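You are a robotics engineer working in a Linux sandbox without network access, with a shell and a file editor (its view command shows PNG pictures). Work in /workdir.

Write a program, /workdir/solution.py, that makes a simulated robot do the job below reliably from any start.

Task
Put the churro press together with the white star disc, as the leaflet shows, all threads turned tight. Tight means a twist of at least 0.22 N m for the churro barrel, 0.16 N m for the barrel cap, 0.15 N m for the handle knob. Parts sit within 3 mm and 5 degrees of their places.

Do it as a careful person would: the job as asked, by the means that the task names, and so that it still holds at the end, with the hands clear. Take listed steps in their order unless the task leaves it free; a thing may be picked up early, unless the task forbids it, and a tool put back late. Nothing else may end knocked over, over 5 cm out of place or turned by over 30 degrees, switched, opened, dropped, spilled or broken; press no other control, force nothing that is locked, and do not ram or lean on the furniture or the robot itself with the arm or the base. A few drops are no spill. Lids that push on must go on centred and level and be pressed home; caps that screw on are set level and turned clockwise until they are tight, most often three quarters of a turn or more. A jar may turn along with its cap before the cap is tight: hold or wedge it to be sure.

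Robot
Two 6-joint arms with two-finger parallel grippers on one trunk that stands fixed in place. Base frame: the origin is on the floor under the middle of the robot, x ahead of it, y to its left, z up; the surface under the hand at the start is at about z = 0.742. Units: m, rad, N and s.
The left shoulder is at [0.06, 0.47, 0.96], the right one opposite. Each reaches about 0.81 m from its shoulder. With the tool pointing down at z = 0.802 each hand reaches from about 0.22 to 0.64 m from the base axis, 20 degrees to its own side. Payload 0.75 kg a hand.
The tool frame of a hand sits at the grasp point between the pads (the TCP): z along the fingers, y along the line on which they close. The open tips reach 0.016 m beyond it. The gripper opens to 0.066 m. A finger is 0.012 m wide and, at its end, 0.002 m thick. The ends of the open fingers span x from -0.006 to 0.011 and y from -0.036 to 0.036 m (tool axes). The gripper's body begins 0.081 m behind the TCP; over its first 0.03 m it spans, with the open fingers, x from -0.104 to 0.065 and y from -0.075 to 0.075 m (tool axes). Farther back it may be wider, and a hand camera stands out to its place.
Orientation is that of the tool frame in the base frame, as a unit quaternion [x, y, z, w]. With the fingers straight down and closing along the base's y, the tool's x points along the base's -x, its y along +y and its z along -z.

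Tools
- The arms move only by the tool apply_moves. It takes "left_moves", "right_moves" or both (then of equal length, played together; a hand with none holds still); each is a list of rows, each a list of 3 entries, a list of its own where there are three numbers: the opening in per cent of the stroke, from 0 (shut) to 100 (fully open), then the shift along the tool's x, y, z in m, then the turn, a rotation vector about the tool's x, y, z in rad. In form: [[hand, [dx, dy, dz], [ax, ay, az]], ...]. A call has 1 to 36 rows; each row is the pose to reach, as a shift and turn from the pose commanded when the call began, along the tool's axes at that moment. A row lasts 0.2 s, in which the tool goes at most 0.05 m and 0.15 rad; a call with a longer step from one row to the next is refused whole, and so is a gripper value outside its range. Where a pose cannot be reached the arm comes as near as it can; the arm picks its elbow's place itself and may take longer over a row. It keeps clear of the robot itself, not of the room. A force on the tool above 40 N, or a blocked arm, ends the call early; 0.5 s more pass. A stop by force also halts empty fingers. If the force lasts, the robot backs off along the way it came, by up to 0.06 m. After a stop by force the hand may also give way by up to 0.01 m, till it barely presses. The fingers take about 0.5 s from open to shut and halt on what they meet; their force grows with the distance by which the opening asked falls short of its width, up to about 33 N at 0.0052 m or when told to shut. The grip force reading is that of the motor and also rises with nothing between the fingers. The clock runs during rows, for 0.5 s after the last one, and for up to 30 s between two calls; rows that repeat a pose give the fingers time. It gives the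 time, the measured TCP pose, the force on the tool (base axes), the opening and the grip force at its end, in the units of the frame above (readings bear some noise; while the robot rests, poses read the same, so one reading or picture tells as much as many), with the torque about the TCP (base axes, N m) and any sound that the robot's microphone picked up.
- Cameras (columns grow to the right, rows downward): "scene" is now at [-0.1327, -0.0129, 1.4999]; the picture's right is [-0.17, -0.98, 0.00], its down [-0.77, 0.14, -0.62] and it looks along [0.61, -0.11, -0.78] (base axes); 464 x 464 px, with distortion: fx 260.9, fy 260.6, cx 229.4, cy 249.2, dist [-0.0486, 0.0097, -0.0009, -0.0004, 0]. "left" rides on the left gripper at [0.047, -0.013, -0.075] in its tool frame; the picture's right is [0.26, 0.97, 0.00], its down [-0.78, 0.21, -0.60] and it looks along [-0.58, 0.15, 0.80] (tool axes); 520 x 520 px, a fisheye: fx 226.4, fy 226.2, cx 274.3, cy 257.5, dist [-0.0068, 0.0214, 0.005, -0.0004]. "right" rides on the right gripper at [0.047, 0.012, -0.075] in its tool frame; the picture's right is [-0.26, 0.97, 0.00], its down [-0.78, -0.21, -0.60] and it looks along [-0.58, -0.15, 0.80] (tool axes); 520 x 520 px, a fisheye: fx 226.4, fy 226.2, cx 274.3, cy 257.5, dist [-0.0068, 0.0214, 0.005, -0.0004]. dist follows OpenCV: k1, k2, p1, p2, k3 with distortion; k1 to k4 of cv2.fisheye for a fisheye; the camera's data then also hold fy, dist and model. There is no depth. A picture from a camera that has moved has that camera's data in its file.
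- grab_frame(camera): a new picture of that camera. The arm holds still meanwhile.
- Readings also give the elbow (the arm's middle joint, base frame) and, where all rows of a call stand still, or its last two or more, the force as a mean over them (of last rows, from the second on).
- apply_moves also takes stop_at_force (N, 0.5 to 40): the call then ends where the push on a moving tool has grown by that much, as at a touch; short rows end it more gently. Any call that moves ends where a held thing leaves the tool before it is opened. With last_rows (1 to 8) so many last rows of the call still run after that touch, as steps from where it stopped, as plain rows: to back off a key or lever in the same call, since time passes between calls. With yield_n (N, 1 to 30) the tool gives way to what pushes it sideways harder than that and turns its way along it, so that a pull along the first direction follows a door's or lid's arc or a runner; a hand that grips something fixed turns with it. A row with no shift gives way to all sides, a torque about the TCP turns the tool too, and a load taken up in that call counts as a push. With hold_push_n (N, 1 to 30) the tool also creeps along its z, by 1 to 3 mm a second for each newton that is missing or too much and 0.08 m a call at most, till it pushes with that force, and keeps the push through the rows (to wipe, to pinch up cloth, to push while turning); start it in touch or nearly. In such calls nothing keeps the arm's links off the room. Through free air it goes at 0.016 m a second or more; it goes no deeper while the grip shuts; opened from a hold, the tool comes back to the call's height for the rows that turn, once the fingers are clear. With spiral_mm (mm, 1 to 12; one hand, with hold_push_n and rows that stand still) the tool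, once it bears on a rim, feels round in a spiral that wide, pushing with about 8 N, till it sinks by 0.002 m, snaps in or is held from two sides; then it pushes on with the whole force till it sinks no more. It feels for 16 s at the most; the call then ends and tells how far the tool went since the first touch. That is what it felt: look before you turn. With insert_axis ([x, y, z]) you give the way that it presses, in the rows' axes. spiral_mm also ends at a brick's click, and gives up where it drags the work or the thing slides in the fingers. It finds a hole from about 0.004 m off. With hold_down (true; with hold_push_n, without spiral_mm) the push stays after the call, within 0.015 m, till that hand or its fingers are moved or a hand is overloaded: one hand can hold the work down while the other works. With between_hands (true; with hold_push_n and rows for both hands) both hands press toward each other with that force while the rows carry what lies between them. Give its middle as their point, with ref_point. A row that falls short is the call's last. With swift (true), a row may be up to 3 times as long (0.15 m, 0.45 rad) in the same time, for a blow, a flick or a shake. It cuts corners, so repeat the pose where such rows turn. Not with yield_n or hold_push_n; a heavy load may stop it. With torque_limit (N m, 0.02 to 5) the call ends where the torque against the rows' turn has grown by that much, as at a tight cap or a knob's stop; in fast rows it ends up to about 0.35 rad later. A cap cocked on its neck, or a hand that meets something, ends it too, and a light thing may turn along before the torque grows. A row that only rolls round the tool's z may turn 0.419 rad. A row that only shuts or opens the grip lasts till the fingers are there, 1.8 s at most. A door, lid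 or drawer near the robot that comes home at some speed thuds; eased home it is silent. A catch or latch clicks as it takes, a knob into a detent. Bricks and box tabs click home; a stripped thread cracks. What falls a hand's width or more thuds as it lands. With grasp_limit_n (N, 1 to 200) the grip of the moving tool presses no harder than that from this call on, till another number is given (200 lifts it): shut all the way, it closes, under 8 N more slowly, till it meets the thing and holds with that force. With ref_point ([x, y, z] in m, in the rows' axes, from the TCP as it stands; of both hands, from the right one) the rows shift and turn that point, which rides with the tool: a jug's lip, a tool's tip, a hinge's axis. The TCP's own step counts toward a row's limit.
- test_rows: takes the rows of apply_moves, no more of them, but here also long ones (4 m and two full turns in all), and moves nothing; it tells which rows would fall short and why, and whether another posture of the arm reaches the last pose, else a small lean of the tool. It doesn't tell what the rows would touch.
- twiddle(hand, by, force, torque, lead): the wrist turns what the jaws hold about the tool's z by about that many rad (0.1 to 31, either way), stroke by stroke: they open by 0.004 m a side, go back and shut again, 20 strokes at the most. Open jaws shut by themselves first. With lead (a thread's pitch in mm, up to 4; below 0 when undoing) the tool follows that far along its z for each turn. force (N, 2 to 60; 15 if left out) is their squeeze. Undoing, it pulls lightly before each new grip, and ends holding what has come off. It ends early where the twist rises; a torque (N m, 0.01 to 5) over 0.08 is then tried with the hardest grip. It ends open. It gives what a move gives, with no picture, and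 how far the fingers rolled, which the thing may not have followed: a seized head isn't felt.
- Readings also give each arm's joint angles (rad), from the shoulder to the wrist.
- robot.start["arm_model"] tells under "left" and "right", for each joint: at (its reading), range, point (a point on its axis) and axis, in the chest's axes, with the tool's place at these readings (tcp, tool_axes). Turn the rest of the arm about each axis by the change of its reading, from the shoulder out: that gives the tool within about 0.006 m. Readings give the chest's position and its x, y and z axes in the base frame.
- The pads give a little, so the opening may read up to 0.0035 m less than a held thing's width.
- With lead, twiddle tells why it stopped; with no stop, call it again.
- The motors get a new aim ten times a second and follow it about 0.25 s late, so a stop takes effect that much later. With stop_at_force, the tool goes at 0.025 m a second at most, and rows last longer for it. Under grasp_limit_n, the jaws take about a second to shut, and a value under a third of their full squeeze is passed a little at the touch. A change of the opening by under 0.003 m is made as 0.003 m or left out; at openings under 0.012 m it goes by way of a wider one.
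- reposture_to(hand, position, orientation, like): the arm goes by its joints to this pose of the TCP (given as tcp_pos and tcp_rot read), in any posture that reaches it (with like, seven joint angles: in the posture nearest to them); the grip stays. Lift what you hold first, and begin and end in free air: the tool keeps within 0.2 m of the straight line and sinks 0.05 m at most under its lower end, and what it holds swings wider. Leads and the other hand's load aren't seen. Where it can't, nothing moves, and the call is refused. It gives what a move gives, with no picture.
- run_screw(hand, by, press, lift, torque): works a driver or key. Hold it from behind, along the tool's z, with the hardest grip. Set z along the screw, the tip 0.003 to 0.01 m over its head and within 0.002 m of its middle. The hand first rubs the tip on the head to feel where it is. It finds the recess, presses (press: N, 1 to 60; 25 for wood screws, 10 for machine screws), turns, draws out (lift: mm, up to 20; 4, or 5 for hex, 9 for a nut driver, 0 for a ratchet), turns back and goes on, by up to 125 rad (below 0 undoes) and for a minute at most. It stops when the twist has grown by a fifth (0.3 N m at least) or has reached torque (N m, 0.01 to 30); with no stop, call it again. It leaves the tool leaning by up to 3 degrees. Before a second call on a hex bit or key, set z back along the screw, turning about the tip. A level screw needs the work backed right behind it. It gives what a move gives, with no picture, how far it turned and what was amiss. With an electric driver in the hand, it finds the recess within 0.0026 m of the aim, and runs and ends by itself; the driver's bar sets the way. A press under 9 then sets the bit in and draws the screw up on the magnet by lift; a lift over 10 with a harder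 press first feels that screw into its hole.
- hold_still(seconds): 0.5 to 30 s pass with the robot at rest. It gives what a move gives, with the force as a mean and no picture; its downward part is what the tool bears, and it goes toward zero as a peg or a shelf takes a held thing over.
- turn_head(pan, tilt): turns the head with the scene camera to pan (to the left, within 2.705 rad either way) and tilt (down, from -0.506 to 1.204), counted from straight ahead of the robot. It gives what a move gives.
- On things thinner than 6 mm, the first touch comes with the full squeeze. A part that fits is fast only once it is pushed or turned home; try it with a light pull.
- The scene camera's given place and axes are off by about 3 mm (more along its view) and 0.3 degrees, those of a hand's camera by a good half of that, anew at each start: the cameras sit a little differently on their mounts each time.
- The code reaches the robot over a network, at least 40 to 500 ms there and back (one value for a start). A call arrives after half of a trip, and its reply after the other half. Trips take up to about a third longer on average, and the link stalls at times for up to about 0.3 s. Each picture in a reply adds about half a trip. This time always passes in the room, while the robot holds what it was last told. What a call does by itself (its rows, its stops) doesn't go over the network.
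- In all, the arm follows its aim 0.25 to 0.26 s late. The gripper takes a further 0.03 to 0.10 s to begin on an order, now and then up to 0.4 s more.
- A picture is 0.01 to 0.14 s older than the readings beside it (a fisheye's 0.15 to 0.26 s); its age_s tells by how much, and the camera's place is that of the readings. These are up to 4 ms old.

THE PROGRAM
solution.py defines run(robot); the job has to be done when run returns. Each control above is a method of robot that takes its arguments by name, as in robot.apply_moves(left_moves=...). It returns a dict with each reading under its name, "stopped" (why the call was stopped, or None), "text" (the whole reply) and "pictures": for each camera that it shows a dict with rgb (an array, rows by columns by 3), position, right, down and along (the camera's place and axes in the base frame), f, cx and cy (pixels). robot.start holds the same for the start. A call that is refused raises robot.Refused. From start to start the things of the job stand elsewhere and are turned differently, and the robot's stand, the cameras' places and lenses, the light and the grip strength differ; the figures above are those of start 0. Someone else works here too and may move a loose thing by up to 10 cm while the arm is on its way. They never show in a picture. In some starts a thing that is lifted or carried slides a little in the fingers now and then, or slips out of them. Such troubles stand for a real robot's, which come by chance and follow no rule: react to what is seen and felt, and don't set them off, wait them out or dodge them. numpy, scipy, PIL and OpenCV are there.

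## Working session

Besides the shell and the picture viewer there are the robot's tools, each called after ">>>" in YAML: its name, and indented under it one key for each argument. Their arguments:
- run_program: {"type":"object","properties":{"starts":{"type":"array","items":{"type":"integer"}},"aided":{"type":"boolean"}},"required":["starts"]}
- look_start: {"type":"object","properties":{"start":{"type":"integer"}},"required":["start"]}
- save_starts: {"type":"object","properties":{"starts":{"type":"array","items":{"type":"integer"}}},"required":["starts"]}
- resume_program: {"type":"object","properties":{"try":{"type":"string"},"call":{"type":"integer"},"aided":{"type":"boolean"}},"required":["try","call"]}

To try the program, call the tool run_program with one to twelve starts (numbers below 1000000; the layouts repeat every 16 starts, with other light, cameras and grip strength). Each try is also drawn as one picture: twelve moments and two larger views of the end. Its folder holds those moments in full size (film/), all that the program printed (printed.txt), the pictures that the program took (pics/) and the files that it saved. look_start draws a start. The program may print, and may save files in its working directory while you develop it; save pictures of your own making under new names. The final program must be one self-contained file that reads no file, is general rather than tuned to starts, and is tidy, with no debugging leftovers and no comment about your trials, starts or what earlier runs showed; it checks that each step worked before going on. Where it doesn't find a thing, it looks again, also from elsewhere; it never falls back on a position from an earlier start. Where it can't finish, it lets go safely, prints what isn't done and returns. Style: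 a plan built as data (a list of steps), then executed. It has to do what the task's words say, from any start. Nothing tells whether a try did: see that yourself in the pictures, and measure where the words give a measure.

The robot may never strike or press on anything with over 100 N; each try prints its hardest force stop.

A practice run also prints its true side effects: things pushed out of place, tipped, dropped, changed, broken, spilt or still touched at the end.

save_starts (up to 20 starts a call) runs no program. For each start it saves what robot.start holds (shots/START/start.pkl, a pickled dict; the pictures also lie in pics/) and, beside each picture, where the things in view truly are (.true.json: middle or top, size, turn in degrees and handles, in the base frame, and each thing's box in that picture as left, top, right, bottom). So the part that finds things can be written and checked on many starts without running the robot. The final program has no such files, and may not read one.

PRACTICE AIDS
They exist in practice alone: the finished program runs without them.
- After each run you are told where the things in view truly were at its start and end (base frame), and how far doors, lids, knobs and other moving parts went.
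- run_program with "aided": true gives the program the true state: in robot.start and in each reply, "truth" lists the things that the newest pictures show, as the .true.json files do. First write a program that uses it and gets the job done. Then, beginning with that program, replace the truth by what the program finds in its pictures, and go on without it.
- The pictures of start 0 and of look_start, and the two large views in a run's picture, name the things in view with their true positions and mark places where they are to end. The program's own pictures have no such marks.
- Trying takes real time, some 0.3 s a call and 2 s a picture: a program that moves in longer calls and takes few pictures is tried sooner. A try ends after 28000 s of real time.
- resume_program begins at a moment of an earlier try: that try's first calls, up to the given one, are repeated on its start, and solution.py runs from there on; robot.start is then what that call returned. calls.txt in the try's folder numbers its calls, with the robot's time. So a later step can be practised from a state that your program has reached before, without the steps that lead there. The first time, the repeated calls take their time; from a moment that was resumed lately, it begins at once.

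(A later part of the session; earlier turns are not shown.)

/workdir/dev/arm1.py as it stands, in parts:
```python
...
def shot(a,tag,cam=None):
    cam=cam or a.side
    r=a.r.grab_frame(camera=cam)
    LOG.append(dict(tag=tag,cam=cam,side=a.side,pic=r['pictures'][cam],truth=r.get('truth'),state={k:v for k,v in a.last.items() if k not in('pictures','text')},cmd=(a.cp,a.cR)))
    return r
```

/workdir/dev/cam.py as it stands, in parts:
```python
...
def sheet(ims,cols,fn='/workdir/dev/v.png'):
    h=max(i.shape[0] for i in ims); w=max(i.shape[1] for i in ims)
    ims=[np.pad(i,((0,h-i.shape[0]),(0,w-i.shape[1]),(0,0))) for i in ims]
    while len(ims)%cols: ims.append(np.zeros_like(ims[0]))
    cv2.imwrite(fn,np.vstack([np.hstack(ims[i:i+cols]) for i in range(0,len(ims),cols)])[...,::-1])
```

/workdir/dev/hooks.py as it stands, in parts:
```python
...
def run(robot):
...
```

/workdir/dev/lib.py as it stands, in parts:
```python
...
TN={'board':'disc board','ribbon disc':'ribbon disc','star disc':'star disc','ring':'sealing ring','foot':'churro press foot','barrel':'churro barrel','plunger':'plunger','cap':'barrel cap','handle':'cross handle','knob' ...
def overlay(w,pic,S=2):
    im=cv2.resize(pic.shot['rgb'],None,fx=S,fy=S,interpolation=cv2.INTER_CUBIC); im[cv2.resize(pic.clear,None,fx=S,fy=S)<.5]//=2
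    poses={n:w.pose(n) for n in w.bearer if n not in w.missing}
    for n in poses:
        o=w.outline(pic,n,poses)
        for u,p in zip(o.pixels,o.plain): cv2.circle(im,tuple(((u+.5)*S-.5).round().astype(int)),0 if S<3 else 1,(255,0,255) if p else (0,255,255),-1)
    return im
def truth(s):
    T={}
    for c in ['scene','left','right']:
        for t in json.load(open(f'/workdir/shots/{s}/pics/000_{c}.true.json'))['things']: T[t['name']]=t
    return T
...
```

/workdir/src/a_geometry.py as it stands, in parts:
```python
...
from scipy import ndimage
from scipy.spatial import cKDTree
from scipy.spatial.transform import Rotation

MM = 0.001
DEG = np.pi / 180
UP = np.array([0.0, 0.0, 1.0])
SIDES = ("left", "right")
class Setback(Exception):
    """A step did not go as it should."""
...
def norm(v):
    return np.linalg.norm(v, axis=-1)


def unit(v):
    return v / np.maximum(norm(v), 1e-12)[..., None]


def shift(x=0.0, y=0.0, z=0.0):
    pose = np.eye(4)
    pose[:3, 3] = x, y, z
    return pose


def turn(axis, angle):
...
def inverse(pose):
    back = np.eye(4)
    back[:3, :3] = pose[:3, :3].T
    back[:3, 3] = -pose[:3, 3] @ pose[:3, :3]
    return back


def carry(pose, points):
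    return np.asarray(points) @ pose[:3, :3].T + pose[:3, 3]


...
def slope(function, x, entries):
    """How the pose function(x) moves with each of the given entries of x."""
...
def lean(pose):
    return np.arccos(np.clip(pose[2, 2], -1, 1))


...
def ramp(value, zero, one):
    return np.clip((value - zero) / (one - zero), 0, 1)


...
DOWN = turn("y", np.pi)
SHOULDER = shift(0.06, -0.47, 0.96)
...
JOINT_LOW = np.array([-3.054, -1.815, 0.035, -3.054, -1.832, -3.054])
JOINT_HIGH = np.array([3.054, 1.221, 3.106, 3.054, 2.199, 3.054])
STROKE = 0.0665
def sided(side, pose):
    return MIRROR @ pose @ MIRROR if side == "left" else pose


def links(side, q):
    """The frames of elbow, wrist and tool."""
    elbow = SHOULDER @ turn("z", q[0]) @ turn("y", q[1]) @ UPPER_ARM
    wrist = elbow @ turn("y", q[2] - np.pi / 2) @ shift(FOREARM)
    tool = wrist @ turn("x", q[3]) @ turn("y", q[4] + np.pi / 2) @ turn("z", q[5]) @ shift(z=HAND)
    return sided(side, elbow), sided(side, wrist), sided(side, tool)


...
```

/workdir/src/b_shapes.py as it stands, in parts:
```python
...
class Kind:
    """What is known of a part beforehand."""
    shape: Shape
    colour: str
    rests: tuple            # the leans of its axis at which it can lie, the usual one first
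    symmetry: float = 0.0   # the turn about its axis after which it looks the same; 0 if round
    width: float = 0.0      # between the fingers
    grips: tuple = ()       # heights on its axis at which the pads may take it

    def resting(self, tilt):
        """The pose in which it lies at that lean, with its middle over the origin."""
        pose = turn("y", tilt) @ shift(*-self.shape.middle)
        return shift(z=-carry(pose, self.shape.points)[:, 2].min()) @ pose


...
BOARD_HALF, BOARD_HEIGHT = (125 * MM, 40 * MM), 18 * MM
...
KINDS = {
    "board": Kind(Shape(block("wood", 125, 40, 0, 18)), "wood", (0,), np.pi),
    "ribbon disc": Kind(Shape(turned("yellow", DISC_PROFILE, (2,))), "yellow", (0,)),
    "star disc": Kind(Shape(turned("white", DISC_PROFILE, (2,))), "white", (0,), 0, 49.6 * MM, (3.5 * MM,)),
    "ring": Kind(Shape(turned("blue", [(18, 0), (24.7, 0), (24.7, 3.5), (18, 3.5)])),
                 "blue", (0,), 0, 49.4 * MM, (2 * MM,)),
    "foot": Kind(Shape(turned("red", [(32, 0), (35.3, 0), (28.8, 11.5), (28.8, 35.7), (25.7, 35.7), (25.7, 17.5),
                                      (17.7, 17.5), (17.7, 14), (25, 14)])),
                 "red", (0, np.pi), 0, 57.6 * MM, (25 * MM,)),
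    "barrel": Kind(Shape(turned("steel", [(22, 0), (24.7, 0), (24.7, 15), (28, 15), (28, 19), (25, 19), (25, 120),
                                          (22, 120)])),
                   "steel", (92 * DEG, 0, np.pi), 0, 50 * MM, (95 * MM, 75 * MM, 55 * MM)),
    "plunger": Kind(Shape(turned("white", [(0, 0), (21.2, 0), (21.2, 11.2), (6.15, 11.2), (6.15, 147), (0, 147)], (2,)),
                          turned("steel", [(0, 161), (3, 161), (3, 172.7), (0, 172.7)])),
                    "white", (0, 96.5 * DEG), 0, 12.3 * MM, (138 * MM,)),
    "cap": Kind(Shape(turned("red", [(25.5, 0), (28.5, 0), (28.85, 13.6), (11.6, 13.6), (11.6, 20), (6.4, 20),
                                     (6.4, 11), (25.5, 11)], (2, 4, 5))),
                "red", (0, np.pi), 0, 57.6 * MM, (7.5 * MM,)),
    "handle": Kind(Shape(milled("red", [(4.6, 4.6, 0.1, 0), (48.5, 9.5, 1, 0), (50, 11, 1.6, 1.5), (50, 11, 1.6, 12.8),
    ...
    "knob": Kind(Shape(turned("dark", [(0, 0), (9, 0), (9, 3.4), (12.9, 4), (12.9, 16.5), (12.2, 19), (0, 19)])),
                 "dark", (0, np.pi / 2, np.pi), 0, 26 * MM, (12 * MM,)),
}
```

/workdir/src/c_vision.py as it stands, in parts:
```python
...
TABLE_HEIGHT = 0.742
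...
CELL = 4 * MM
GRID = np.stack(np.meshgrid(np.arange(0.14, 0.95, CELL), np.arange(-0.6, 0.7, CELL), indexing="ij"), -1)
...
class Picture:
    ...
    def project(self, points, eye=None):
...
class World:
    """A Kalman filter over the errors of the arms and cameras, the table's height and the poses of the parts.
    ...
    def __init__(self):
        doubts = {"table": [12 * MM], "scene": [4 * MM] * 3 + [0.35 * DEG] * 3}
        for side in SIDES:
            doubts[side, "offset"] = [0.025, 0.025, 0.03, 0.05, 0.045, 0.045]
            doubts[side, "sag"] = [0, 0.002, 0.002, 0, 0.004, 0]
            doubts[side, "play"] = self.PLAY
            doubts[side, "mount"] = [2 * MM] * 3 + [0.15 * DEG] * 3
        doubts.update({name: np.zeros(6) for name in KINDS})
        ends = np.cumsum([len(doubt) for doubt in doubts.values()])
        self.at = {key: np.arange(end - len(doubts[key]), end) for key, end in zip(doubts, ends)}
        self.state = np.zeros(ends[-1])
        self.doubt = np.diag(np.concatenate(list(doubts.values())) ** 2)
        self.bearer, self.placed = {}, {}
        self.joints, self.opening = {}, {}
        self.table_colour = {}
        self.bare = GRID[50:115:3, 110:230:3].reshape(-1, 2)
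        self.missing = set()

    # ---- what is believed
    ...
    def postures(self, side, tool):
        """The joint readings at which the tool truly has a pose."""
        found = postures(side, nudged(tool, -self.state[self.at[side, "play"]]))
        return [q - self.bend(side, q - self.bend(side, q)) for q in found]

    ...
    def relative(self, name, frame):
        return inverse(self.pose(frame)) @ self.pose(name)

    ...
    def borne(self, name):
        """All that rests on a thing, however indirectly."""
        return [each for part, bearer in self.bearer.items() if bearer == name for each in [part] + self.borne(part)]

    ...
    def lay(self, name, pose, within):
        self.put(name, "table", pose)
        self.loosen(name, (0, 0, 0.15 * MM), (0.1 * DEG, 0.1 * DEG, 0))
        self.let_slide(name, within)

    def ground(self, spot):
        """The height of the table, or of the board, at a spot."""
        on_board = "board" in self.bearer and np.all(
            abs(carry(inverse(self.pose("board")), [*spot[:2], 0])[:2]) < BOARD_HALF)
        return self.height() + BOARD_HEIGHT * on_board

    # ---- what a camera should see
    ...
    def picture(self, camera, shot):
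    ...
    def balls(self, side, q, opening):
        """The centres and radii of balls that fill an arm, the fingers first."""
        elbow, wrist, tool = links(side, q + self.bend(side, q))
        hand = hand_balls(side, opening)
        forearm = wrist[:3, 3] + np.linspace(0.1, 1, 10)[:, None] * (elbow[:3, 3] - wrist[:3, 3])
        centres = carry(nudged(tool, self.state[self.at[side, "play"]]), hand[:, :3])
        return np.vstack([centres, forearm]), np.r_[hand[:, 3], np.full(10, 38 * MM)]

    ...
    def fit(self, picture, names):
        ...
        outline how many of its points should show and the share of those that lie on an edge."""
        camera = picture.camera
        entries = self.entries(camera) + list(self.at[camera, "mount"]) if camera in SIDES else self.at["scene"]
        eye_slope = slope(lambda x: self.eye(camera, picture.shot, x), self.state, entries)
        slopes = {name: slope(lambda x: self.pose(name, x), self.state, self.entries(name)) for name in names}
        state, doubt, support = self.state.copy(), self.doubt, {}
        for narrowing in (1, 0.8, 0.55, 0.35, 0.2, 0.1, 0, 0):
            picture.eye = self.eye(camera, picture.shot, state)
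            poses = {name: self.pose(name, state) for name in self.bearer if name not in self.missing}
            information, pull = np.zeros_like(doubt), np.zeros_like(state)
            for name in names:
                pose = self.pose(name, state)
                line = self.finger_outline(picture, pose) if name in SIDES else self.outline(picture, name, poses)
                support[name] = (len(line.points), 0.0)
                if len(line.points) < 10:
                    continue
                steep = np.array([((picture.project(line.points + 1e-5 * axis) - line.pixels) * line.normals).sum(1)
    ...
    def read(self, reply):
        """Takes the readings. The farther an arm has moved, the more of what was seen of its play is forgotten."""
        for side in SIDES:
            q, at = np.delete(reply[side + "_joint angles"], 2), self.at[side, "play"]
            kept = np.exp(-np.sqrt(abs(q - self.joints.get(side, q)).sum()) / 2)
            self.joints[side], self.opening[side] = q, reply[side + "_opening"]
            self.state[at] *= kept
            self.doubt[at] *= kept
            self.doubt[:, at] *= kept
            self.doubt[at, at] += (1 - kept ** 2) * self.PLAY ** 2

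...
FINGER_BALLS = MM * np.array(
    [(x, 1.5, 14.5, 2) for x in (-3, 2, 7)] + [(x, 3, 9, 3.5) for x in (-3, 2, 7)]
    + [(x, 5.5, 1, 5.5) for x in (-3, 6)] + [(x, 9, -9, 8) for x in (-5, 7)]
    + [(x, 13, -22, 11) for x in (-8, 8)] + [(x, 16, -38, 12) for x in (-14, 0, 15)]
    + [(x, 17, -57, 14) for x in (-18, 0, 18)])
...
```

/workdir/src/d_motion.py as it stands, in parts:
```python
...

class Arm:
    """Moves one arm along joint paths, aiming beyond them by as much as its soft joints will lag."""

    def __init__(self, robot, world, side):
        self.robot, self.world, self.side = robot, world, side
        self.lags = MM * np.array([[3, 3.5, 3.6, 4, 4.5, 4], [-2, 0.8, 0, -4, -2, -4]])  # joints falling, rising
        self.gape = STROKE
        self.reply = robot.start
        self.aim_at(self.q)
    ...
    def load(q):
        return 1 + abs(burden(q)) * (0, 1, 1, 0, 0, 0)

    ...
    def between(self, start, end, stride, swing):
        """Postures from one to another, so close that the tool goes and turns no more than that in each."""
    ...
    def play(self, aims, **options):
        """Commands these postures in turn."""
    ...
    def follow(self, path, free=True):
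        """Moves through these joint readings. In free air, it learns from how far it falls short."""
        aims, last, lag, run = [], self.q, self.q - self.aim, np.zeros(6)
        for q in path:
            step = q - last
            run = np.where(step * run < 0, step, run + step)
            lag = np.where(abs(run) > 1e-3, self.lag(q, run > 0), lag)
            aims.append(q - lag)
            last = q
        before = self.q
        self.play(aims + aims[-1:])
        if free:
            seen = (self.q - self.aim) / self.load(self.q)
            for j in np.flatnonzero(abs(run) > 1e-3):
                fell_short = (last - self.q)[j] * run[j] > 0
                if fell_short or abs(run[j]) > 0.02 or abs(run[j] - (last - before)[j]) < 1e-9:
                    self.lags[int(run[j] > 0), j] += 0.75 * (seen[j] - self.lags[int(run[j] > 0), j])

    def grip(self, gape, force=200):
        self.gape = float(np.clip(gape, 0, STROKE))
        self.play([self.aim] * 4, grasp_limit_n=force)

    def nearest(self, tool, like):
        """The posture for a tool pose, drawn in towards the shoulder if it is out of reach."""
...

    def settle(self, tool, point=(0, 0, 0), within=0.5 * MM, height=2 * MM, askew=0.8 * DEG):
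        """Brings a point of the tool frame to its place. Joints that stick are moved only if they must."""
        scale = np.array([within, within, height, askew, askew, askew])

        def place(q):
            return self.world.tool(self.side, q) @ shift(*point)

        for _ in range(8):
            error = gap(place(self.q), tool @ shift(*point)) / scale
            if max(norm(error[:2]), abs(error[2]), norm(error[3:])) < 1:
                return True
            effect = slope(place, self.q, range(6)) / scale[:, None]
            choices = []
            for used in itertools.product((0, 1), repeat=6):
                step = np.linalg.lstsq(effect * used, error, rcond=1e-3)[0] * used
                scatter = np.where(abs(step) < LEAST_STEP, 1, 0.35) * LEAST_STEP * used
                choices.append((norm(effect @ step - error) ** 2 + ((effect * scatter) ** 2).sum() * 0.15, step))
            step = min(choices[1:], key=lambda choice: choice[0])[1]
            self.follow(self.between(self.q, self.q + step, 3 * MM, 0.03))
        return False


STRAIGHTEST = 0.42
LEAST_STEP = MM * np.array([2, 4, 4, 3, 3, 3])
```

```bash
cd /workdir; python - <<'E'
p='/workdir/src/c_vision.py'; s=open(p).read()
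s=s.replace('''            kept = np.exp(-np.sqrt(abs(q - self.joints.get(side, q)).sum()) / 2)
''','''            reach = slope(lambda x: links(side, x)[2], q, range(6))[:3]
            q += np.linalg.pinv(reach, 0.05) @ (reply[side + "_tcp_pos"] - links(side, q)[2][:3, 3])  # read more finely
            kept = np.exp(-np.sqrt(max(abs(q - self.joints.get(side, q)).sum() - 0.002, 0)) / 2)
''')
s=s.replace('''    def ground(self, spot):
        """The height of the table, or of the board, at a spot."""
        on_board = "board" in self.bearer and np.all(
            abs(carry(inverse(self.pose("board")), [*spot[:2], 0])[:2]) < BOARD_HALF)
        return self.height() + BOARD_HEIGHT * on_board
''','''    def ground(self, spots, margin=0.0):
        """The height of the table, or of the board, at some spots."""
        if "board" not in self.bearer:
            return self.height()
        board = self.pose("board")
        beyond = (abs((spots[..., :2] - board[:2, 3]) @ board[:2, :2]) - BOARD_HALF).max(-1)
        return self.height() + BOARD_HEIGHT * (beyond < margin)

    def present(self):
        return [name for name in self.bearer if name not in self.missing]
''')
s=s.replace("for name in self.bearer if name not in self.missing}","for name in self.present()}")
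s=s.replace("        self.missing = set()\n","        self.clutter = np.zeros((0, 3))\n        self.missing = set()\n")
open(p,'w').write(s)
p='/workdir/src/b_shapes.py'; s=open(p).read()
s=s.replace('''    grips: tuple = ()       # heights on its axis at which the pads may take it
''','''    grips: tuple = ()       # heights on its axis at which the pads may take it
    bite: float = 5 * MM    # how far the fingertips reach beyond that point
''')
s=s.replace('0, 49.6 * MM, (3.5 * MM,))','0, 49.6 * MM, (5 * MM,))').replace('0, 49.4 * MM, (2 * MM,))','0, 49.4 * MM, (5 * MM,))')
s=s.replace('57.6 * MM, (25 * MM,))','57.6 * MM, (26 * MM,), 8 * MM)').replace('(95 * MM, 75 * MM, 55 * MM))','(100 * MM, 80 * MM, 60 * MM), 9 * MM)')
s=s.replace('(138 * MM,))','(135 * MM,), 8 * MM)').replace('(7.5 * MM,)','(7 * MM,)').replace('(12 * MM,))','(9.5 * MM,))')
open(p,'w').write(s)
p='/workdir/src/d_motion.py'; s=open(p).read()
a=s.index("        before = self.q\n"); b=s.index("    def grip(")
s=s[:a]+'''        self.play(aims + aims[-1:])
        seen = (self.q - self.aim) / self.load(self.q)
        for j in np.flatnonzero(free & (abs(run) > 0.006)):
            self.lags[int(run[j] > 0), j] += 0.4 * (seen[j] - self.lags[int(run[j] > 0), j])

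'''+s[b:]
s=s.replace("within=0.5 * MM, height=2 * MM","within=0.7 * MM, height=3 * MM")
s=s.replace('''

STRAIGHTEST = 0.42
LEAST_STEP = MM * np.array([2, 4, 4, 3, 3, 3])
''','''

class Clearance:
    """Tells how much room an arm has among the things on the table."""

    def __init__(self, world, side, without=(), alone=False):
        self.world, self.side = world, side
        held = world.borne(side)
        standing = [name for name in world.present() if name not in (*held, *without, "board")]
        self.things = cKDTree(np.vstack([world.clutter, (9, 9, 9)]
                                        + [carry(world.pose(name), KINDS[name].shape.skin) for name in standing]))
        self.load = np.vstack([np.zeros((0, 3))]
                              + [carry(world.relative(name, side), KINDS[name].shape.hull) for name in held])
        self.other = None if alone else world.balls(OTHER[side], world.joints[OTHER[side]], world.opening[OTHER[side]])

    def rooms(self, centres, radii):
        """For each ball, its distance from the things and the robot, and its height above the ground."""
        rooms = np.minimum(self.things.query(centres, distance_upper_bound=0.1)[0],
                           norm(np.maximum(centres[:, ::2] - DECK_EDGE, 0)))
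        if self.other:
            rooms = np.minimum(rooms, (cdist(centres, self.other[0]) - self.other[1]).min(1))
        return rooms - radii, centres[:, 2] - radii - self.world.ground(centres, radii)

    def room(self, q, opening):
        centres, radii = self.world.balls(self.side, q, opening)
        centres = np.vstack([centres, carry(self.world.tool(self.side, q), self.load)])
        return np.min(self.rooms(centres, np.r_[radii, np.full(len(self.load), 2 * MM)]))
''')
s=s.replace('''class Arm:''','''STRAIGHTEST = 0.42  # the elbow's reading at which the arm is taken to be stretched
LEAST_STEP = MM * np.array([2, 4, 4, 3, 3, 3])  # a joint that breaks loose jumps about this far
DECK_EDGE = np.array([0.15, 0.9])  # x and z of the front edge of the deck that bears the arms
OTHER = dict(zip(SIDES, SIDES[::-1]))


class Arm:''')
s=s.replace('''    def settle(self''','''    def travel(self, goal):
        """Goes to a posture by the shortest of some detours that keeps clear of everything."""
        clearance, start = Clearance(self.world, self.side), self.q
        ends = [(self.world.tool(self.side, q), clearance.room(q, self.opening)) for q in (start, goal)]

        def detours(q):
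            tool = self.world.tool(self.side, q)
            inward = unit((sided(self.side, SHOULDER) - tool)[:2, 3])
            return [[]] + [[self.nearest(shift(z=up) @ tool, q), self.nearest(shift(*back * inward, up) @ tool, q)]
                           for back, up in ((0, 0.04), (0, 0.1), (0, 0.17), (0, 0.24), (0.1, 0.03), (0.1, 0.3))]

        def length(way):
            return norm(np.diff(way, axis=0) * (3, 3, 2, 1, 1, 0.3)).sum()

        best = (-np.inf, None)
        for way in sorted(([start, *out, *back[::-1], goal] for out in detours(start) for back in detours(goal)),
                          key=length):
            path = [q for a, b in zip(way, way[1:]) if norm(a - b) for q in self.between(a, b, 25 * MM, 0.12)]
            spare = 0.0
            for q in path:
                tool = self.world.tool(self.side, q)
                wanted = min([25 * MM] + [room - MM + 0.25 * norm((tool - end)[:3, 3]) for end, room in ends])
                spare = min(spare, clearance.room(q, self.opening) - wanted)
                if spare <= best[0]:
                    break
            else:
                best = (spare, path)
            if spare >= 0:
                break
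        if best[0] < -15 * MM:
            raise Setback(f"the {self.side} arm finds no clear way")
        self.follow(best[1] or [goal])

    def settle(self''')
open(p,'w').write(s)
p='/workdir/src/a_geometry.py'; s=open(p).read()
s=s.replace("from scipy.spatial import cKDTree\n","from scipy.spatial import cKDTree\nfrom scipy.spatial.distance import cdist\n")
open(p,'w').write(s)
E
cat > src/e_grasps.py <<'E'
# ---------------------------------------------------------------- choosing grasps

FINGERTIP = MM * np.array([(-2, 0, 16), (7, 0, 16)])
FINGERS = 2 * len(FINGER_BALLS)
REGRASP_COST = 6.0


@dataclass(frozen=True)
class Hold:
    """A way to hold a part: the jaws close across its axis, against which the tool is tilted."""
    side: str
    tilt: float
    height: float

    def grasp(self, kind):
        """The tool's pose in the part's frame, but for the turn about the part's axis."""
        centred = 0.5 * MM if self.tilt == 0 else 2.5 * MM
        return shift(z=self.height) @ DOWN @ turn("y", self.tilt) @ shift(-centred, 0, kind.bite - FINGERTIP[0, 2])


@dataclass
class Stance:
    """How an arm stands to a part."""
    cost: float
    tool: np.ndarray
    q: np.ndarray


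def holds(name):
    return [Hold(side, tilt * DEG, height) for side in SIDES for tilt in range(-165, 181, 15)
            for height in KINDS[name].grips]


def strain(q):
    """How awkward a posture is."""
    spare = np.minimum(q - JOINT_LOW, JOINT_HIGH - q).min()
    if spare < 0.1 or q[2] < STRAIGHTEST + 0.03 or abs(q[3]) > 1.75 or abs(q[4]) < 0.2:
        return np.inf
    return (ramp(spare, 0.4, 0.1) + ramp(q[2], 0.8, STRAIGHTEST) + ramp(abs(q[4]), 0.5, 0.2) + 0.5 * (q[4] < 0)
            + 0.5 * q[3] ** 2 + 0.03 * q[5] ** 2)


def easiest(world, side, tool):
    """The strain and the posture in which a tool pose is best reached."""
    return min([(strain(q), q) for q in world.postures(side, tool)], key=lambda each: each[0], default=(np.inf, None))


def stances(clearance, name, pose, grasp, lift=0.0):
    """The ways in which an arm can have that grasp on a part at that pose and as much higher, the best first."""
    world, side, kind = clearance.world, clearance.side, KINDS[name]
    opening, ground, found = min(kind.width + 16 * MM, STROKE), world.ground(pose[:3, 3]), []
    tips = np.vstack([FINGERTIP + (0, way * opening / 2, 0) for way in (1, -1)])
    for spin in np.arange(0, 6.28, np.pi if name == "handle" else 15 * DEG):
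        tool = pose @ turn("z", spin) @ grasp
        too_low = ground - carry(tool, tips)[:, 2].min()
        if tool[2, 2] > 0.05 or too_low > 5 * MM:
            continue
        tool = tool @ shift(z=max(too_low, 0) / tool[2, 2]) if abs(tool[2, 1]) > 0.1 else shift(z=max(too_low, 0)) @ tool
        cost, q = easiest(world, side, tool)
        if lift and cost < np.inf:
            cost = max(cost, easiest(world, side, shift(z=lift) @ tool)[0])
        if cost == np.inf:
            continue
        centres, radii = world.balls(side, q, opening)
        rooms, heights = clearance.rooms(centres, radii)
        own = cdist(centres[FINGERS:], carry(pose, kind.shape.hull)).min(1) - radii[FINGERS:]
        room = min(rooms[:FINGERS].min() + 4 * MM, rooms[FINGERS:].min(), heights[FINGERS:].min(), own.min() + 8 * MM,
                   clearance.rooms(centres + standoff(tool), radii)[0].min())
        if room > 7 * MM and heights.min() > -5 * MM:
            cost += 3 * ramp(room, 25 * MM, 7 * MM) ** 2 + 1.5 * (1 + tool[2, 2]) + 6 * tool[2, 1] ** 2
            found.append(Stance(cost, tool, q))
    return sorted(found, key=lambda stance: stance.cost)


def standoff(tool):
    """From where the tool comes to a grasp."""
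    return 45 * MM * unit(0.5 * UP - tool[:3, 2])


def options(world, name, pose, among=None, lift=0.0, without=()):
    """The best stance for each hold that is possible on a part at that pose."""
    clearances = {side: Clearance(world, side, (name, *without), alone=True) for side in SIDES}
    found = {hold: stances(clearances[hold.side], name, pose, hold.grasp(KINDS[name]), lift)
             for hold in among or holds(name)}
    return {hold: ways[0] for hold, ways in found.items() if ways}


def free_spots(world, name, radius, allowed, ideal):
    """Bare spots of the table with that much room around them: the best first, and well apart."""
    bare = np.zeros(GRID.shape[:2], bool)
    bare[tuple(np.round((world.bare - GRID[0, 0]) / CELL).astype(int).T)] = True
    things = [carry(world.pose(other), KINDS[other].shape.skin) for other in world.present() if other != name]
    things = np.vstack(things + [world.clutter, (9, 9, 9)])
    spots, rooms = GRID[bare], CELL * ndimage.distance_transform_edt(np.pad(bare, 1))[1:-1, 1:-1][bare] + 5 * MM
    rooms = np.minimum(rooms, cKDTree(things[:, :2]).query(spots)[0]) - radius
    from_tall = cKDTree(things[things[:, 2] > world.height() + 0.065, :2]).query(spots)[0]
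    costs = norm(spots - ideal) + 0.15 * ramp(rooms, 0.04, 0) + 0.1 * ramp(from_tall, 0.15, 0.05)
    costs[(rooms < 8 * MM) | ~allowed(spots) | (world.ground(spots) > world.height())] = np.inf
    while costs.min() < np.inf:
        spot = spots[costs.argmin()]
        costs[norm(spots - spot) < 0.05] = np.inf
        yield spot


def route(world, name, wanted, ideal):
    """How to take a part so as to get one of the wanted holds on it in the end.

    Gives the hold, its stance, and the pose in which to set the part down for a new hold (None if none is needed)."""
    kind = KINDS[name]
    here = options(world, name, world.pose(name))
    onward = {hold: (stance.cost, None) for hold, stance in wanted.items()}

    def best(choices):
        costs = {hold: choices[hold].cost + onward[hold][0] for hold in choices if hold in onward}
        return min(costs.items(), key=lambda each: each[1], default=(None, np.inf))

    stations = []
    for tilt in dict.fromkeys((0, *kind.rests[:2])):
        rest = kind.resting(tilt)
        radius = norm(carry(rest, kind.shape.hull)[:, :2]).max()
        period = 2 * np.pi if abs(np.cos(tilt)) < 0.9 else np.pi * (name == "handle")
        for spot in itertools.islice(free_spots(world, name, radius, lambda spots: spots[:, 0] > 0.27, ideal), 7):
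            if best(here)[1] < (REGRASP_COST + 3 if tilt == 0 else 4 * REGRASP_COST):
                break
            for angle in np.arange(0, period or 0.1, 45 * DEG):
                pose = shift(*spot, world.height()) @ turn("z", angle) @ rest
                stations.append((pose, options(world, name, pose)))
            for pose, choices in stations * 2:
                further = REGRASP_COST + best(choices)[1]
                for hold, stance in choices.items():
                    if stance.cost + further < onward.get(hold, (np.inf,))[0]:
                        onward[hold] = (stance.cost + further, pose)
    hold = best(here)[0]
    if hold is None:
        raise Setback(f"no hand can take the {name} as it lies")
    return hold, here[hold], onward[hold][1]
E
cat >> dev/lib.py <<'E'
def tpose(n,t,floor):
    k=KINDS[n]; yaw=t['yaw']*DEG
    if n=='board': yaw+=np.pi/2
    R=turn('z',yaw)@turn('y',t['tilt']*DEG); return shift(*t['centre'])@R@shift(*-k.shape.middle)
def tworld(s):
    w=World(); w.read(pickle.load(open(f'/workdir/shots/{s}/start.pkl','rb'))); T=truth(s); h=T['disc board']['foot_top_z'][0]; w.state[0]=h-TABLE_HEIGHT
    for n in KINDS:
        if TN[n] in T: w.lay(n,tpose(n,T[TN[n]],h),.001)
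    w.bare=GRID[(GRID[...,0]>.22)&(GRID[...,0]<.62)&(GRID[...,1]>-.3)&(GRID[...,1]<.3)]
    return w
E
cat > dev/t2.py <<'E'
from lib import *
ims=[]
for s in (0,1,3,4,8,14):
    w=tworld(s); d=pickle.load(open(f'../shots/{s}/start.pkl','rb')); pic=w.picture('scene',d['pictures']['scene']); u=pic.project(carry(w.pose('barrel'),[0,0,.06])).astype(int)*6
    im=overlay(w,pic,6)[u[1]-150:u[1]+150,u[0]-150:u[0]+150]; raw=cv2.resize(pic.shot['rgb'],None,fx=6,fy=6,interpolation=cv2.INTER_CUBIC)[u[1]-150:u[1]+150,u[0]-150:u[0]+150]; ims+=[im,raw]
sheet(ims,4)
E
cd dev; python t2.py
```

```text
(no output)
```

View /workdir/dev/v.png

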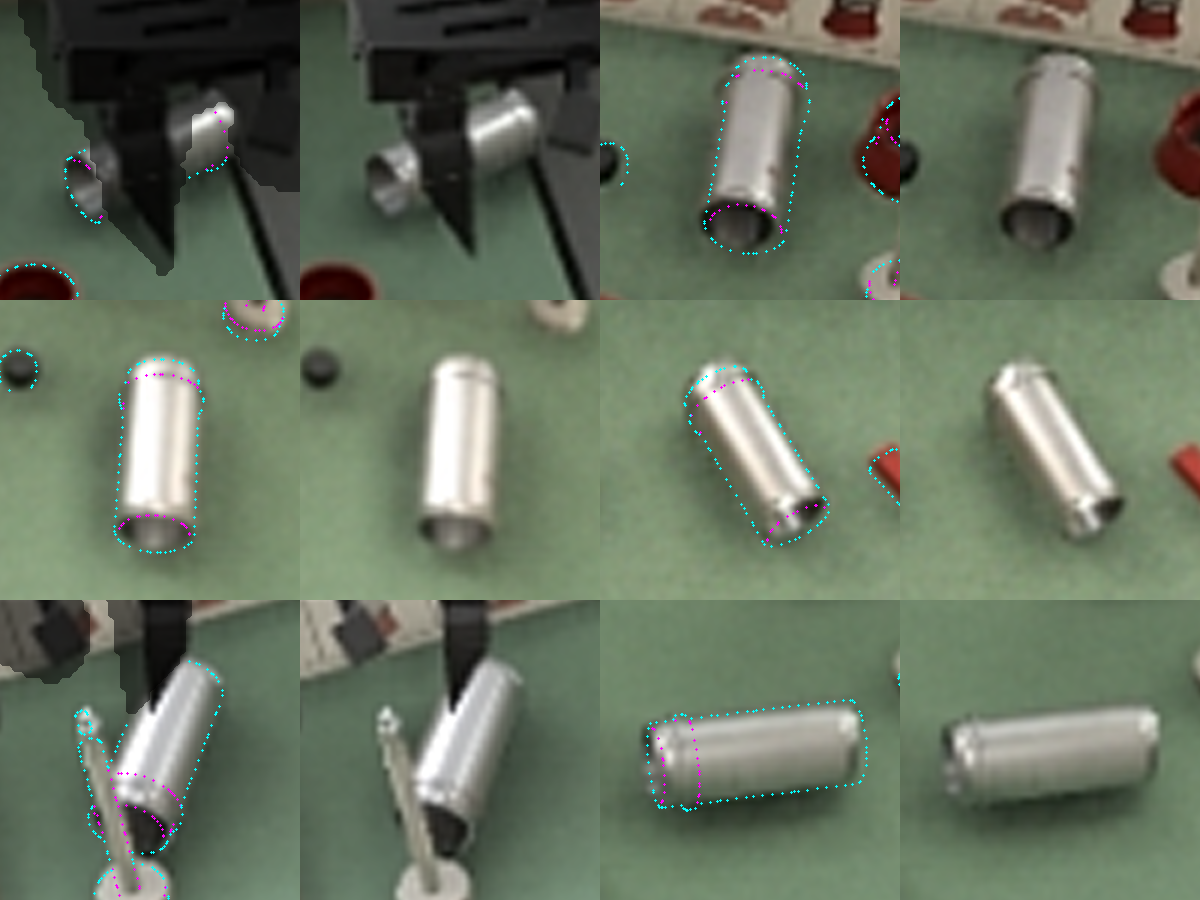

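```bash
cd /workdir/dev; cat > t3.py <<'E'
from lib import *
SEAT={'star disc':(.04,0.01),'ring':(.04,.01),'barrel':(.021,.03),'plunger':(.11,.04),'cap':(.13,.08),'handle':(.173,.04),'knob':(.187,.03)}
for s in map(int,sys.argv[1:]):
    w=tworld(s); out=[]; t0=time.time()
    A=next(free_spots(w,'foot',.036,lambda p:(norm(p-(.06,-.47))<.55)&(norm(p-(.06,.47))<.72)&(p[:,0]>.3),np.array([.36,-.08])),None)
    if A is None: print(s,'no spot'); continue
    w.lay('foot',shift(*A,w.height()),.001)
    for n,(z,lift) in SEAT.items():
        among=[h for h in holds(n) if n in('star disc','ring','plunger') or (h.side=='right' and h.tilt==0 and h.height==KINDS[n].grips[0])]
        want=options(w,n,shift(*A,w.height()+z),among,lift,('foot',)); o=n+':'
        for k in range(4):
            try: h,st,p=route(w,n,want,np.array([.36,-.05]))
            except Setback as e: o+=f'FAIL({len(want)})'; break
            o+=f'{h.side[0]}{h.tilt/DEG:.0f}/{h.height*1e3:.0f}({st.cost:.1f})' if n=='barrel' else f'{h.side[0]}{h.tilt/DEG:.0f}({st.cost:.1f})'
            if p is None: break
            w.lay(n,p,.001); o+='>'
        w.missing.add(n); out.append(o)
    print(s,A,' '.join(out),round(time.time()-t0))
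E
python t3.py 0 1 2 3 4 5 6 7 > /tmp/a & python t3.py 8 9 10 11 12 13 14 15 >/tmp/b; wait; cat /tmp/a /tmp/b
```

```text
0 [ 0.304 -0.148] star disc:l-30(0.5) ring:l-30(0.5) barrel:r-75/100(2.7)>r0/100(0.0) plunger:r0(0.0) cap:r0(0.0) handle:l-30(0.5)>r0(0.2) knob:r0(0.1) 8
1 [ 0.308 -0.12 ] star disc:l-30(0.5) ring:l-30(0.5) barrel:l60/100(1.3)>r0/100(0.0) plunger:r-15(0.1) cap:l0(0.0)>r0(0.5) handle:r0(0.4) knob:l-15(0.2)>r0(0.1) 5
2 [ 0.44  -0.104] star disc:l30(0.2) ring:l30(0.2) barrel:r-90/100(0.0)>r0/100(0.0) plunger:r-30(0.2) cap:l-30(0.7)>r0(0.0) handle:r30(1.7)>r0(0.0) knob:l-15(0.2)>r0(0.0) 4
3 [ 0.3   -0.064] star disc:l-15(0.1) ring:l-15(0.1) barrel:r-75/80(0.3)>r0/100(0.0) plunger:r0(0.0) cap:r0(0.7) handle:FAIL(1) knob:r0(0.4) 4
4 [ 0.36 -0.08] star disc:l-30(0.5) ring:l-30(0.5) barrel:r45/60(1.5)>r0/100(0.2) plunger:r0(0.0) cap:r-30(0.7)>r0(0.6) handle:r0(0.1) knob:l-15(0.6)>r0(0.7) 4
5 [ 0.36  -0.156] star disc:l-45(2.2) ring:l-45(1.4) barrel:r60/100(3.3)>r0/100(0.0) plunger:r-30(0.6) cap:r0(0.1) handle:r0(0.4) knob:r-15(0.7)>r0(0.1) 7
6 [ 0.36 -0.08] star disc:l-15(0.1) ring:l-15(0.2) barrel:l-75/100(1.3)>r0/100(0.0) plunger:r0(0.0) cap:r-15(0.3)>r0(0.9) handle:r0(0.1) knob:r-45(2.0)>r0(0.0) 8
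7 [ 0.3   -0.108] star disc:l-30(0.5) ring:l-30(0.5) barrel:l-90/80(5.0)>r0/100(0.0) plunger:r0(0.0) cap:r-30(0.7)>r0(0.0) handle:r0(0.3) knob:r-45(1.7)>r0(0.0) 9
8 [ 0.36 -0.08] star disc:l-30(0.5) ring:l-30(0.5) barrel:r90/60(4.9)>r45/100(1.0)>r0/100(0.0) plunger:l-30(0.3) cap:l-15(0.1)>r0(0.9) handle:r-15(1.0)>r0(0.7) knob:r0(0.0) 11
9 [ 0.34 -0.14] star disc:l-30(0.5) ring:l-30(0.5) barrel:FAIL(1) plunger:r-45(0.7) cap:r-30(1.0)>r0(0.0) handle:r0(0.5) knob:l-15(0.1)>r0(0.1) 20
10 [ 0.36  -0.076] star disc:l-30(0.5) ring:l30(0.2) barrel:FAIL(1) plunger:r-15(0.1) cap:r0(0.0) handle:l-15(0.9)>r0(0.8) knob:r0(0.0) 24
11 [ 0.376 -0.036] star disc:l-15(0.1) ring:l-15(0.1) barrel:r-75/100(1.0)>r0/100(0.3) plunger:r-15(0.1) cap:r0(0.0) handle:r0(0.1) knob:r-45(1.8)>r0(0.0) 6
12 [ 0.32  -0.028] star disc:l-15(0.1) ring:l-15(0.1) barrel:r-90/100(1.1)>r0/100(0.0) plunger:r-15(0.1) cap:r0(0.0) handle:r0(0.0) knob:r0(0.3) 7
13 [ 0.32  -0.116] star disc:l-30(0.4) ring:l-30(0.5) barrel:FAIL(1) plunger:r-15(0.2) cap:r0(0.0) handle:r0(0.6) knob:l-15(0.2)>r0(0.2) 19
14 [ 0.32  -0.112] star disc:l-30(0.5) ring:l-30(0.5) barrel:r-75/80(0.2)>r0/100(0.0) plunger:r0(0.0) cap:r-15(0.8)>r0(0.1) handle:r0(0.3) knob:l-15(0.1)>r0(0.1) 4
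15 [ 0.3   -0.088] star disc:l-15(0.1) ring:l-15(0.2) barrel:l-75/100(0.2)>r0/100(0.1) plunger:r0(0.0) cap:r0(0.1) handle:r-30(1.1)>r0(0.7) knob:l-30(0.4)>r0(0.2) 4
```

```bash
cd /workdir/dev; cat > t4.py <<'E'
from lib import *
for s,n in ((9,'barrel'),(10,'barrel'),(13,'barrel'),(3,'handle')):
    w=tworld(s); w.missing.add('foot')
    f=lambda o:' '.join(f'{h.side[0]}{h.tilt/DEG:.0f}/{h.height*1e3:.0f}({st.cost:.1f})' for h,st in o.items())
    print(s,f(options(w,n,w.pose(n)))); print('  alone',f(options(w,n,w.pose(n),without=list(KINDS))))
for a in range(0,360,45): print(a,f(options(w,'barrel',shift(.36,-.05,w.height())@turn('z',a*DEG)@KINDS['barrel'].resting(92*DEG),[h for h in holds('barrel') if h.height>.09],without=list(KINDS))))
E
python t4.py
```

```text
9 
  alone 
10 
  alone 
13 
  alone 
3 
  alone 
0 l-135/100(7.6) l-120/100(1.3) l-105/100(1.0) l-90/100(1.5) l-75/100(4.8) l75/100(3.1) l90/100(1.5) l105/100(1.1) l120/100(1.2) l135/100(3.1) r-135/100(6.9) r-120/100(0.5) r-105/100(0.1) r-90/100(0.3) r-75/100(1.0) r-60/100(3.0) r60/100(3.2) r75/100(1.1) r90/100(0.4) r105/100(0.2) r120/100(0.5) r135/100(2.5)
45 l-120/100(1.9) l-105/100(1.1) l-90/100(0.8) l-75/100(0.9) l-60/100(1.4) l-45/100(4.7) l45/100(2.3) l60/100(1.4) l75/100(0.9) l90/100(0.7) l105/100(1.0) l120/100(1.7) r-135/100(7.3) r-120/100(0.7) r-105/100(0.0) r-90/100(0.6) r90/100(1.4) r105/100(0.9) r120/100(1.1) r135/100(4.3)
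90 l-105/100(1.7) l-90/100(0.6) l-75/100(0.3) l-60/100(0.6) l30/100(5.0) l45/100(1.7) l60/100(0.5) l75/100(0.1) l90/100(0.5) l105/100(1.7) r-135/100(6.7) r-120/100(0.5) r-105/100(0.1) r-90/100(0.5) r-75/100(1.5) r75/100(1.6) r90/100(0.6) r105/100(0.2) r120/100(0.5) r135/100(2.9)
135 l-90/100(0.9) l-75/100(0.6) l-60/100(1.1) l-45/100(4.1) l30/100(3.9) l45/100(2.2) l60/100(1.0) l75/100(0.1) l90/100(0.4) r-135/100(7.6) r-120/100(0.5) r-105/100(0.1) r-90/100(0.1) r-75/100(0.4) r-60/100(1.1) r45/100(4.5) r60/100(1.1) r75/100(0.5) r90/100(0.1) r105/100(0.1) r120/100(0.4) r135/100(2.6)
180 l-120/100(3.3) l-105/100(1.2) l-90/100(0.7) l-75/100(3.0) l60/100(0.9) l75/100(0.6) l90/100(0.7) l105/100(1.1) l120/100(2.9) r-120/100(0.9) r-105/100(0.2) r-90/100(0.1) r-75/100(2.6) r60/100(0.7) r75/100(0.2) r90/100(0.0) r105/100(0.1) r120/100(0.8) r135/100(3.4)
225 l-135/100(8.2) l-120/100(1.5) l-105/100(1.0) l-90/100(1.1) l-75/100(3.2) l75/100(2.6) l90/100(1.1) l105/100(1.0) l120/100(1.3) l135/100(3.5) r-120/100(2.0) r-105/100(1.1) r-90/100(0.7) r-75/100(0.9) r-60/100(1.8) r-45/100(4.1) r30/100(3.8) r45/100(1.3) r60/100(1.8) r75/100(0.1) r90/100(0.0) r105/100(0.1) r120/100(1.0)
270 l-135/100(7.7) l-120/100(1.0) l-105/100(1.2) l105/100(1.4) l120/100(0.9) l135/100(2.8) r-120/100(1.1) r-105/100(0.3) r-90/100(0.2) r-75/100(0.3) r-60/100(0.8) r-45/100(3.6) r30/100(4.9) r45/100(1.9) r60/100(0.8) r75/100(0.2) r90/100(0.0) r105/100(0.1) r120/100(0.9)
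315 l-135/100(8.0) l-120/100(0.8) l-105/100(1.7) l105/100(5.1) l120/100(0.8) l135/100(3.4) r-120/100(0.7) r-105/100(0.2) r-90/100(0.1) r-75/100(0.2) r-60/100(0.6) r-45/100(3.1) r45/100(1.4) r60/100(0.6) r75/100(0.2) r90/100(0.1) r105/100(0.1) r120/100(0.6) r135/100(2.8)
```

```bash
cd /workdir/dev; cat > t4.py <<'E'
from lib import *
for s,n in ((9,'barrel'),(10,'barrel'),(13,'barrel'),(3,'handle')):
    w=tworld(s); w.missing.add('foot'); k=KINDS[n]; pose=w.pose(n); R=[]
    for side in SIDES:
      cl=Clearance(w,side,(n,),True); op=min(k.width+.016,STROKE)
      for h in ((.03,.06,.1) if n=='barrel' else k.grips):
        for tilt in range(-175,180,5):
            for spin in range(0,360,5 if n=='barrel' else 180):
                tool=pose@turn('z',spin*DEG)@Hold(side,tilt*DEG,h).grasp(k)
                if tool[2,2]>-.4: continue
                for q in w.postures(side,tool)[:1]:
                    c,r=w.balls(side,q,op); rooms,hs=cl.rooms(c,r)
                    if q[2]>.3: R.append((round(hs[:FINGERS].min()*1e3,1),round(hs[FINGERS:].min()*1e3),round(rooms.min()*1e3),side,h,tilt,spin,round(180-lean(tool)/DEG),q.round(2).tolist(),round(strain(q),1)))
    print(s,len(R))
    for r in sorted(R,key=lambda r:r[7])[:7]: print('  ',*r)
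E
python t4.py
```

```text
9 938
   6.2 48 40 left 0.03 105 160 24 [0.69, 1.31, 0.37, 0.06, 1.06, -2.28] inf
   4.1 43 34 left 0.03 100 155 26 [0.65, 1.3, 0.4, 0.22, 1.04, -2.38] inf
   8.8 54 45 left 0.03 -115 345 27 [0.75, 1.25, 0.49, -0.19, 0.95, 1.03] inf
   6.2 50 41 left 0.03 -110 340 27 [0.71, 1.22, 0.55, -0.03, 0.9, 0.93] inf
   6.0 44 42 left 0.03 110 160 27 [0.71, 1.2, 0.6, -0.03, 0.88, -2.21] inf
   8.4 58 47 left 0.03 115 165 27 [0.76, 1.23, 0.54, -0.2, 0.93, -2.1] inf
   3.9 44 34 left 0.03 -105 335 28 [0.67, 1.21, 0.58, 0.15, 0.88, 0.8] inf
10 332
   -2.0 39 169 right 0.03 -95 320 40 [0.44, 1.26, 0.56, -0.11, 0.63, -1.35] inf
   -2.0 38 162 right 0.03 -90 320 40 [0.47, 1.3, 0.49, -0.27, 0.69, -1.21] inf
   -2.0 38 164 right 0.03 90 140 40 [0.46, 1.28, 0.51, -0.27, 0.68, 1.93] inf
   -2.0 38 171 right 0.03 95 140 40 [0.44, 1.26, 0.57, -0.11, 0.62, 1.78] inf
   -3.0 37 155 right 0.06 -95 320 40 [0.49, 1.34, 0.4, -0.15, 0.71, -1.29] inf
   -3.1 37 157 right 0.06 95 140 40 [0.48, 1.33, 0.43, -0.15, 0.7, 1.84] inf
   -2.3 38 174 right 0.03 -100 320 41 [0.41, 1.25, 0.59, 0.07, 0.6, -1.52] inf
13 814
   13.9 46 42 left 0.03 120 175 28 [0.73, 1.3, 0.39, -0.12, 0.97, -2.71] inf
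   11.5 57 46 left 0.03 -120 350 30 [0.7, 1.28, 0.44, -0.02, 0.91, 0.39] inf
   5.8 39 35 left 0.03 115 160 30 [0.65, 1.3, 0.4, 0.23, 0.96, -2.86] inf
   11.0 44 41 left 0.03 120 170 30 [0.71, 1.23, 0.53, -0.02, 0.86, -2.74] inf
   8.7 50 41 left 0.03 -120 345 31 [0.68, 1.23, 0.55, 0.09, 0.83, 0.34] inf
   8.2 41 36 left 0.03 120 165 31 [0.68, 1.2, 0.61, 0.09, 0.79, -2.8] inf
   17.3 59 51 left 0.03 -125 0 33 [0.76, 1.25, 0.51, -0.28, 0.86, 0.52] inf
3 12
   -0.7 30 64 right 0.007 -40 0 40 [0.7, 1.4, 0.31, 0.33, 0.8, -0.52] inf
   -1.4 15 24 right 0.007 40 180 40 [0.7, 1.34, 0.43, 0.35, 0.73, 2.59] inf
   -0.8 21 58 right 0.007 -45 0 45 [0.69, 1.28, 0.6, 0.5, 0.57, -0.7] inf
   -1.5 1 21 right 0.007 45 180 45 [0.69, 1.26, 0.65, 0.52, 0.54, 2.41] inf
   -0.8 12 55 right 0.007 -50 0 50 [0.68, 1.23, 0.74, 0.74, 0.43, -0.95] inf
   -1.6 -13 21 right 0.007 50 180 50 [0.68, 1.23, 0.77, 0.78, 0.42, 2.16] inf
   -0.8 3 53 right 0.007 -55 0 55 [0.68, 1.21, 0.84, 1.1, 0.36, -1.3] inf
```

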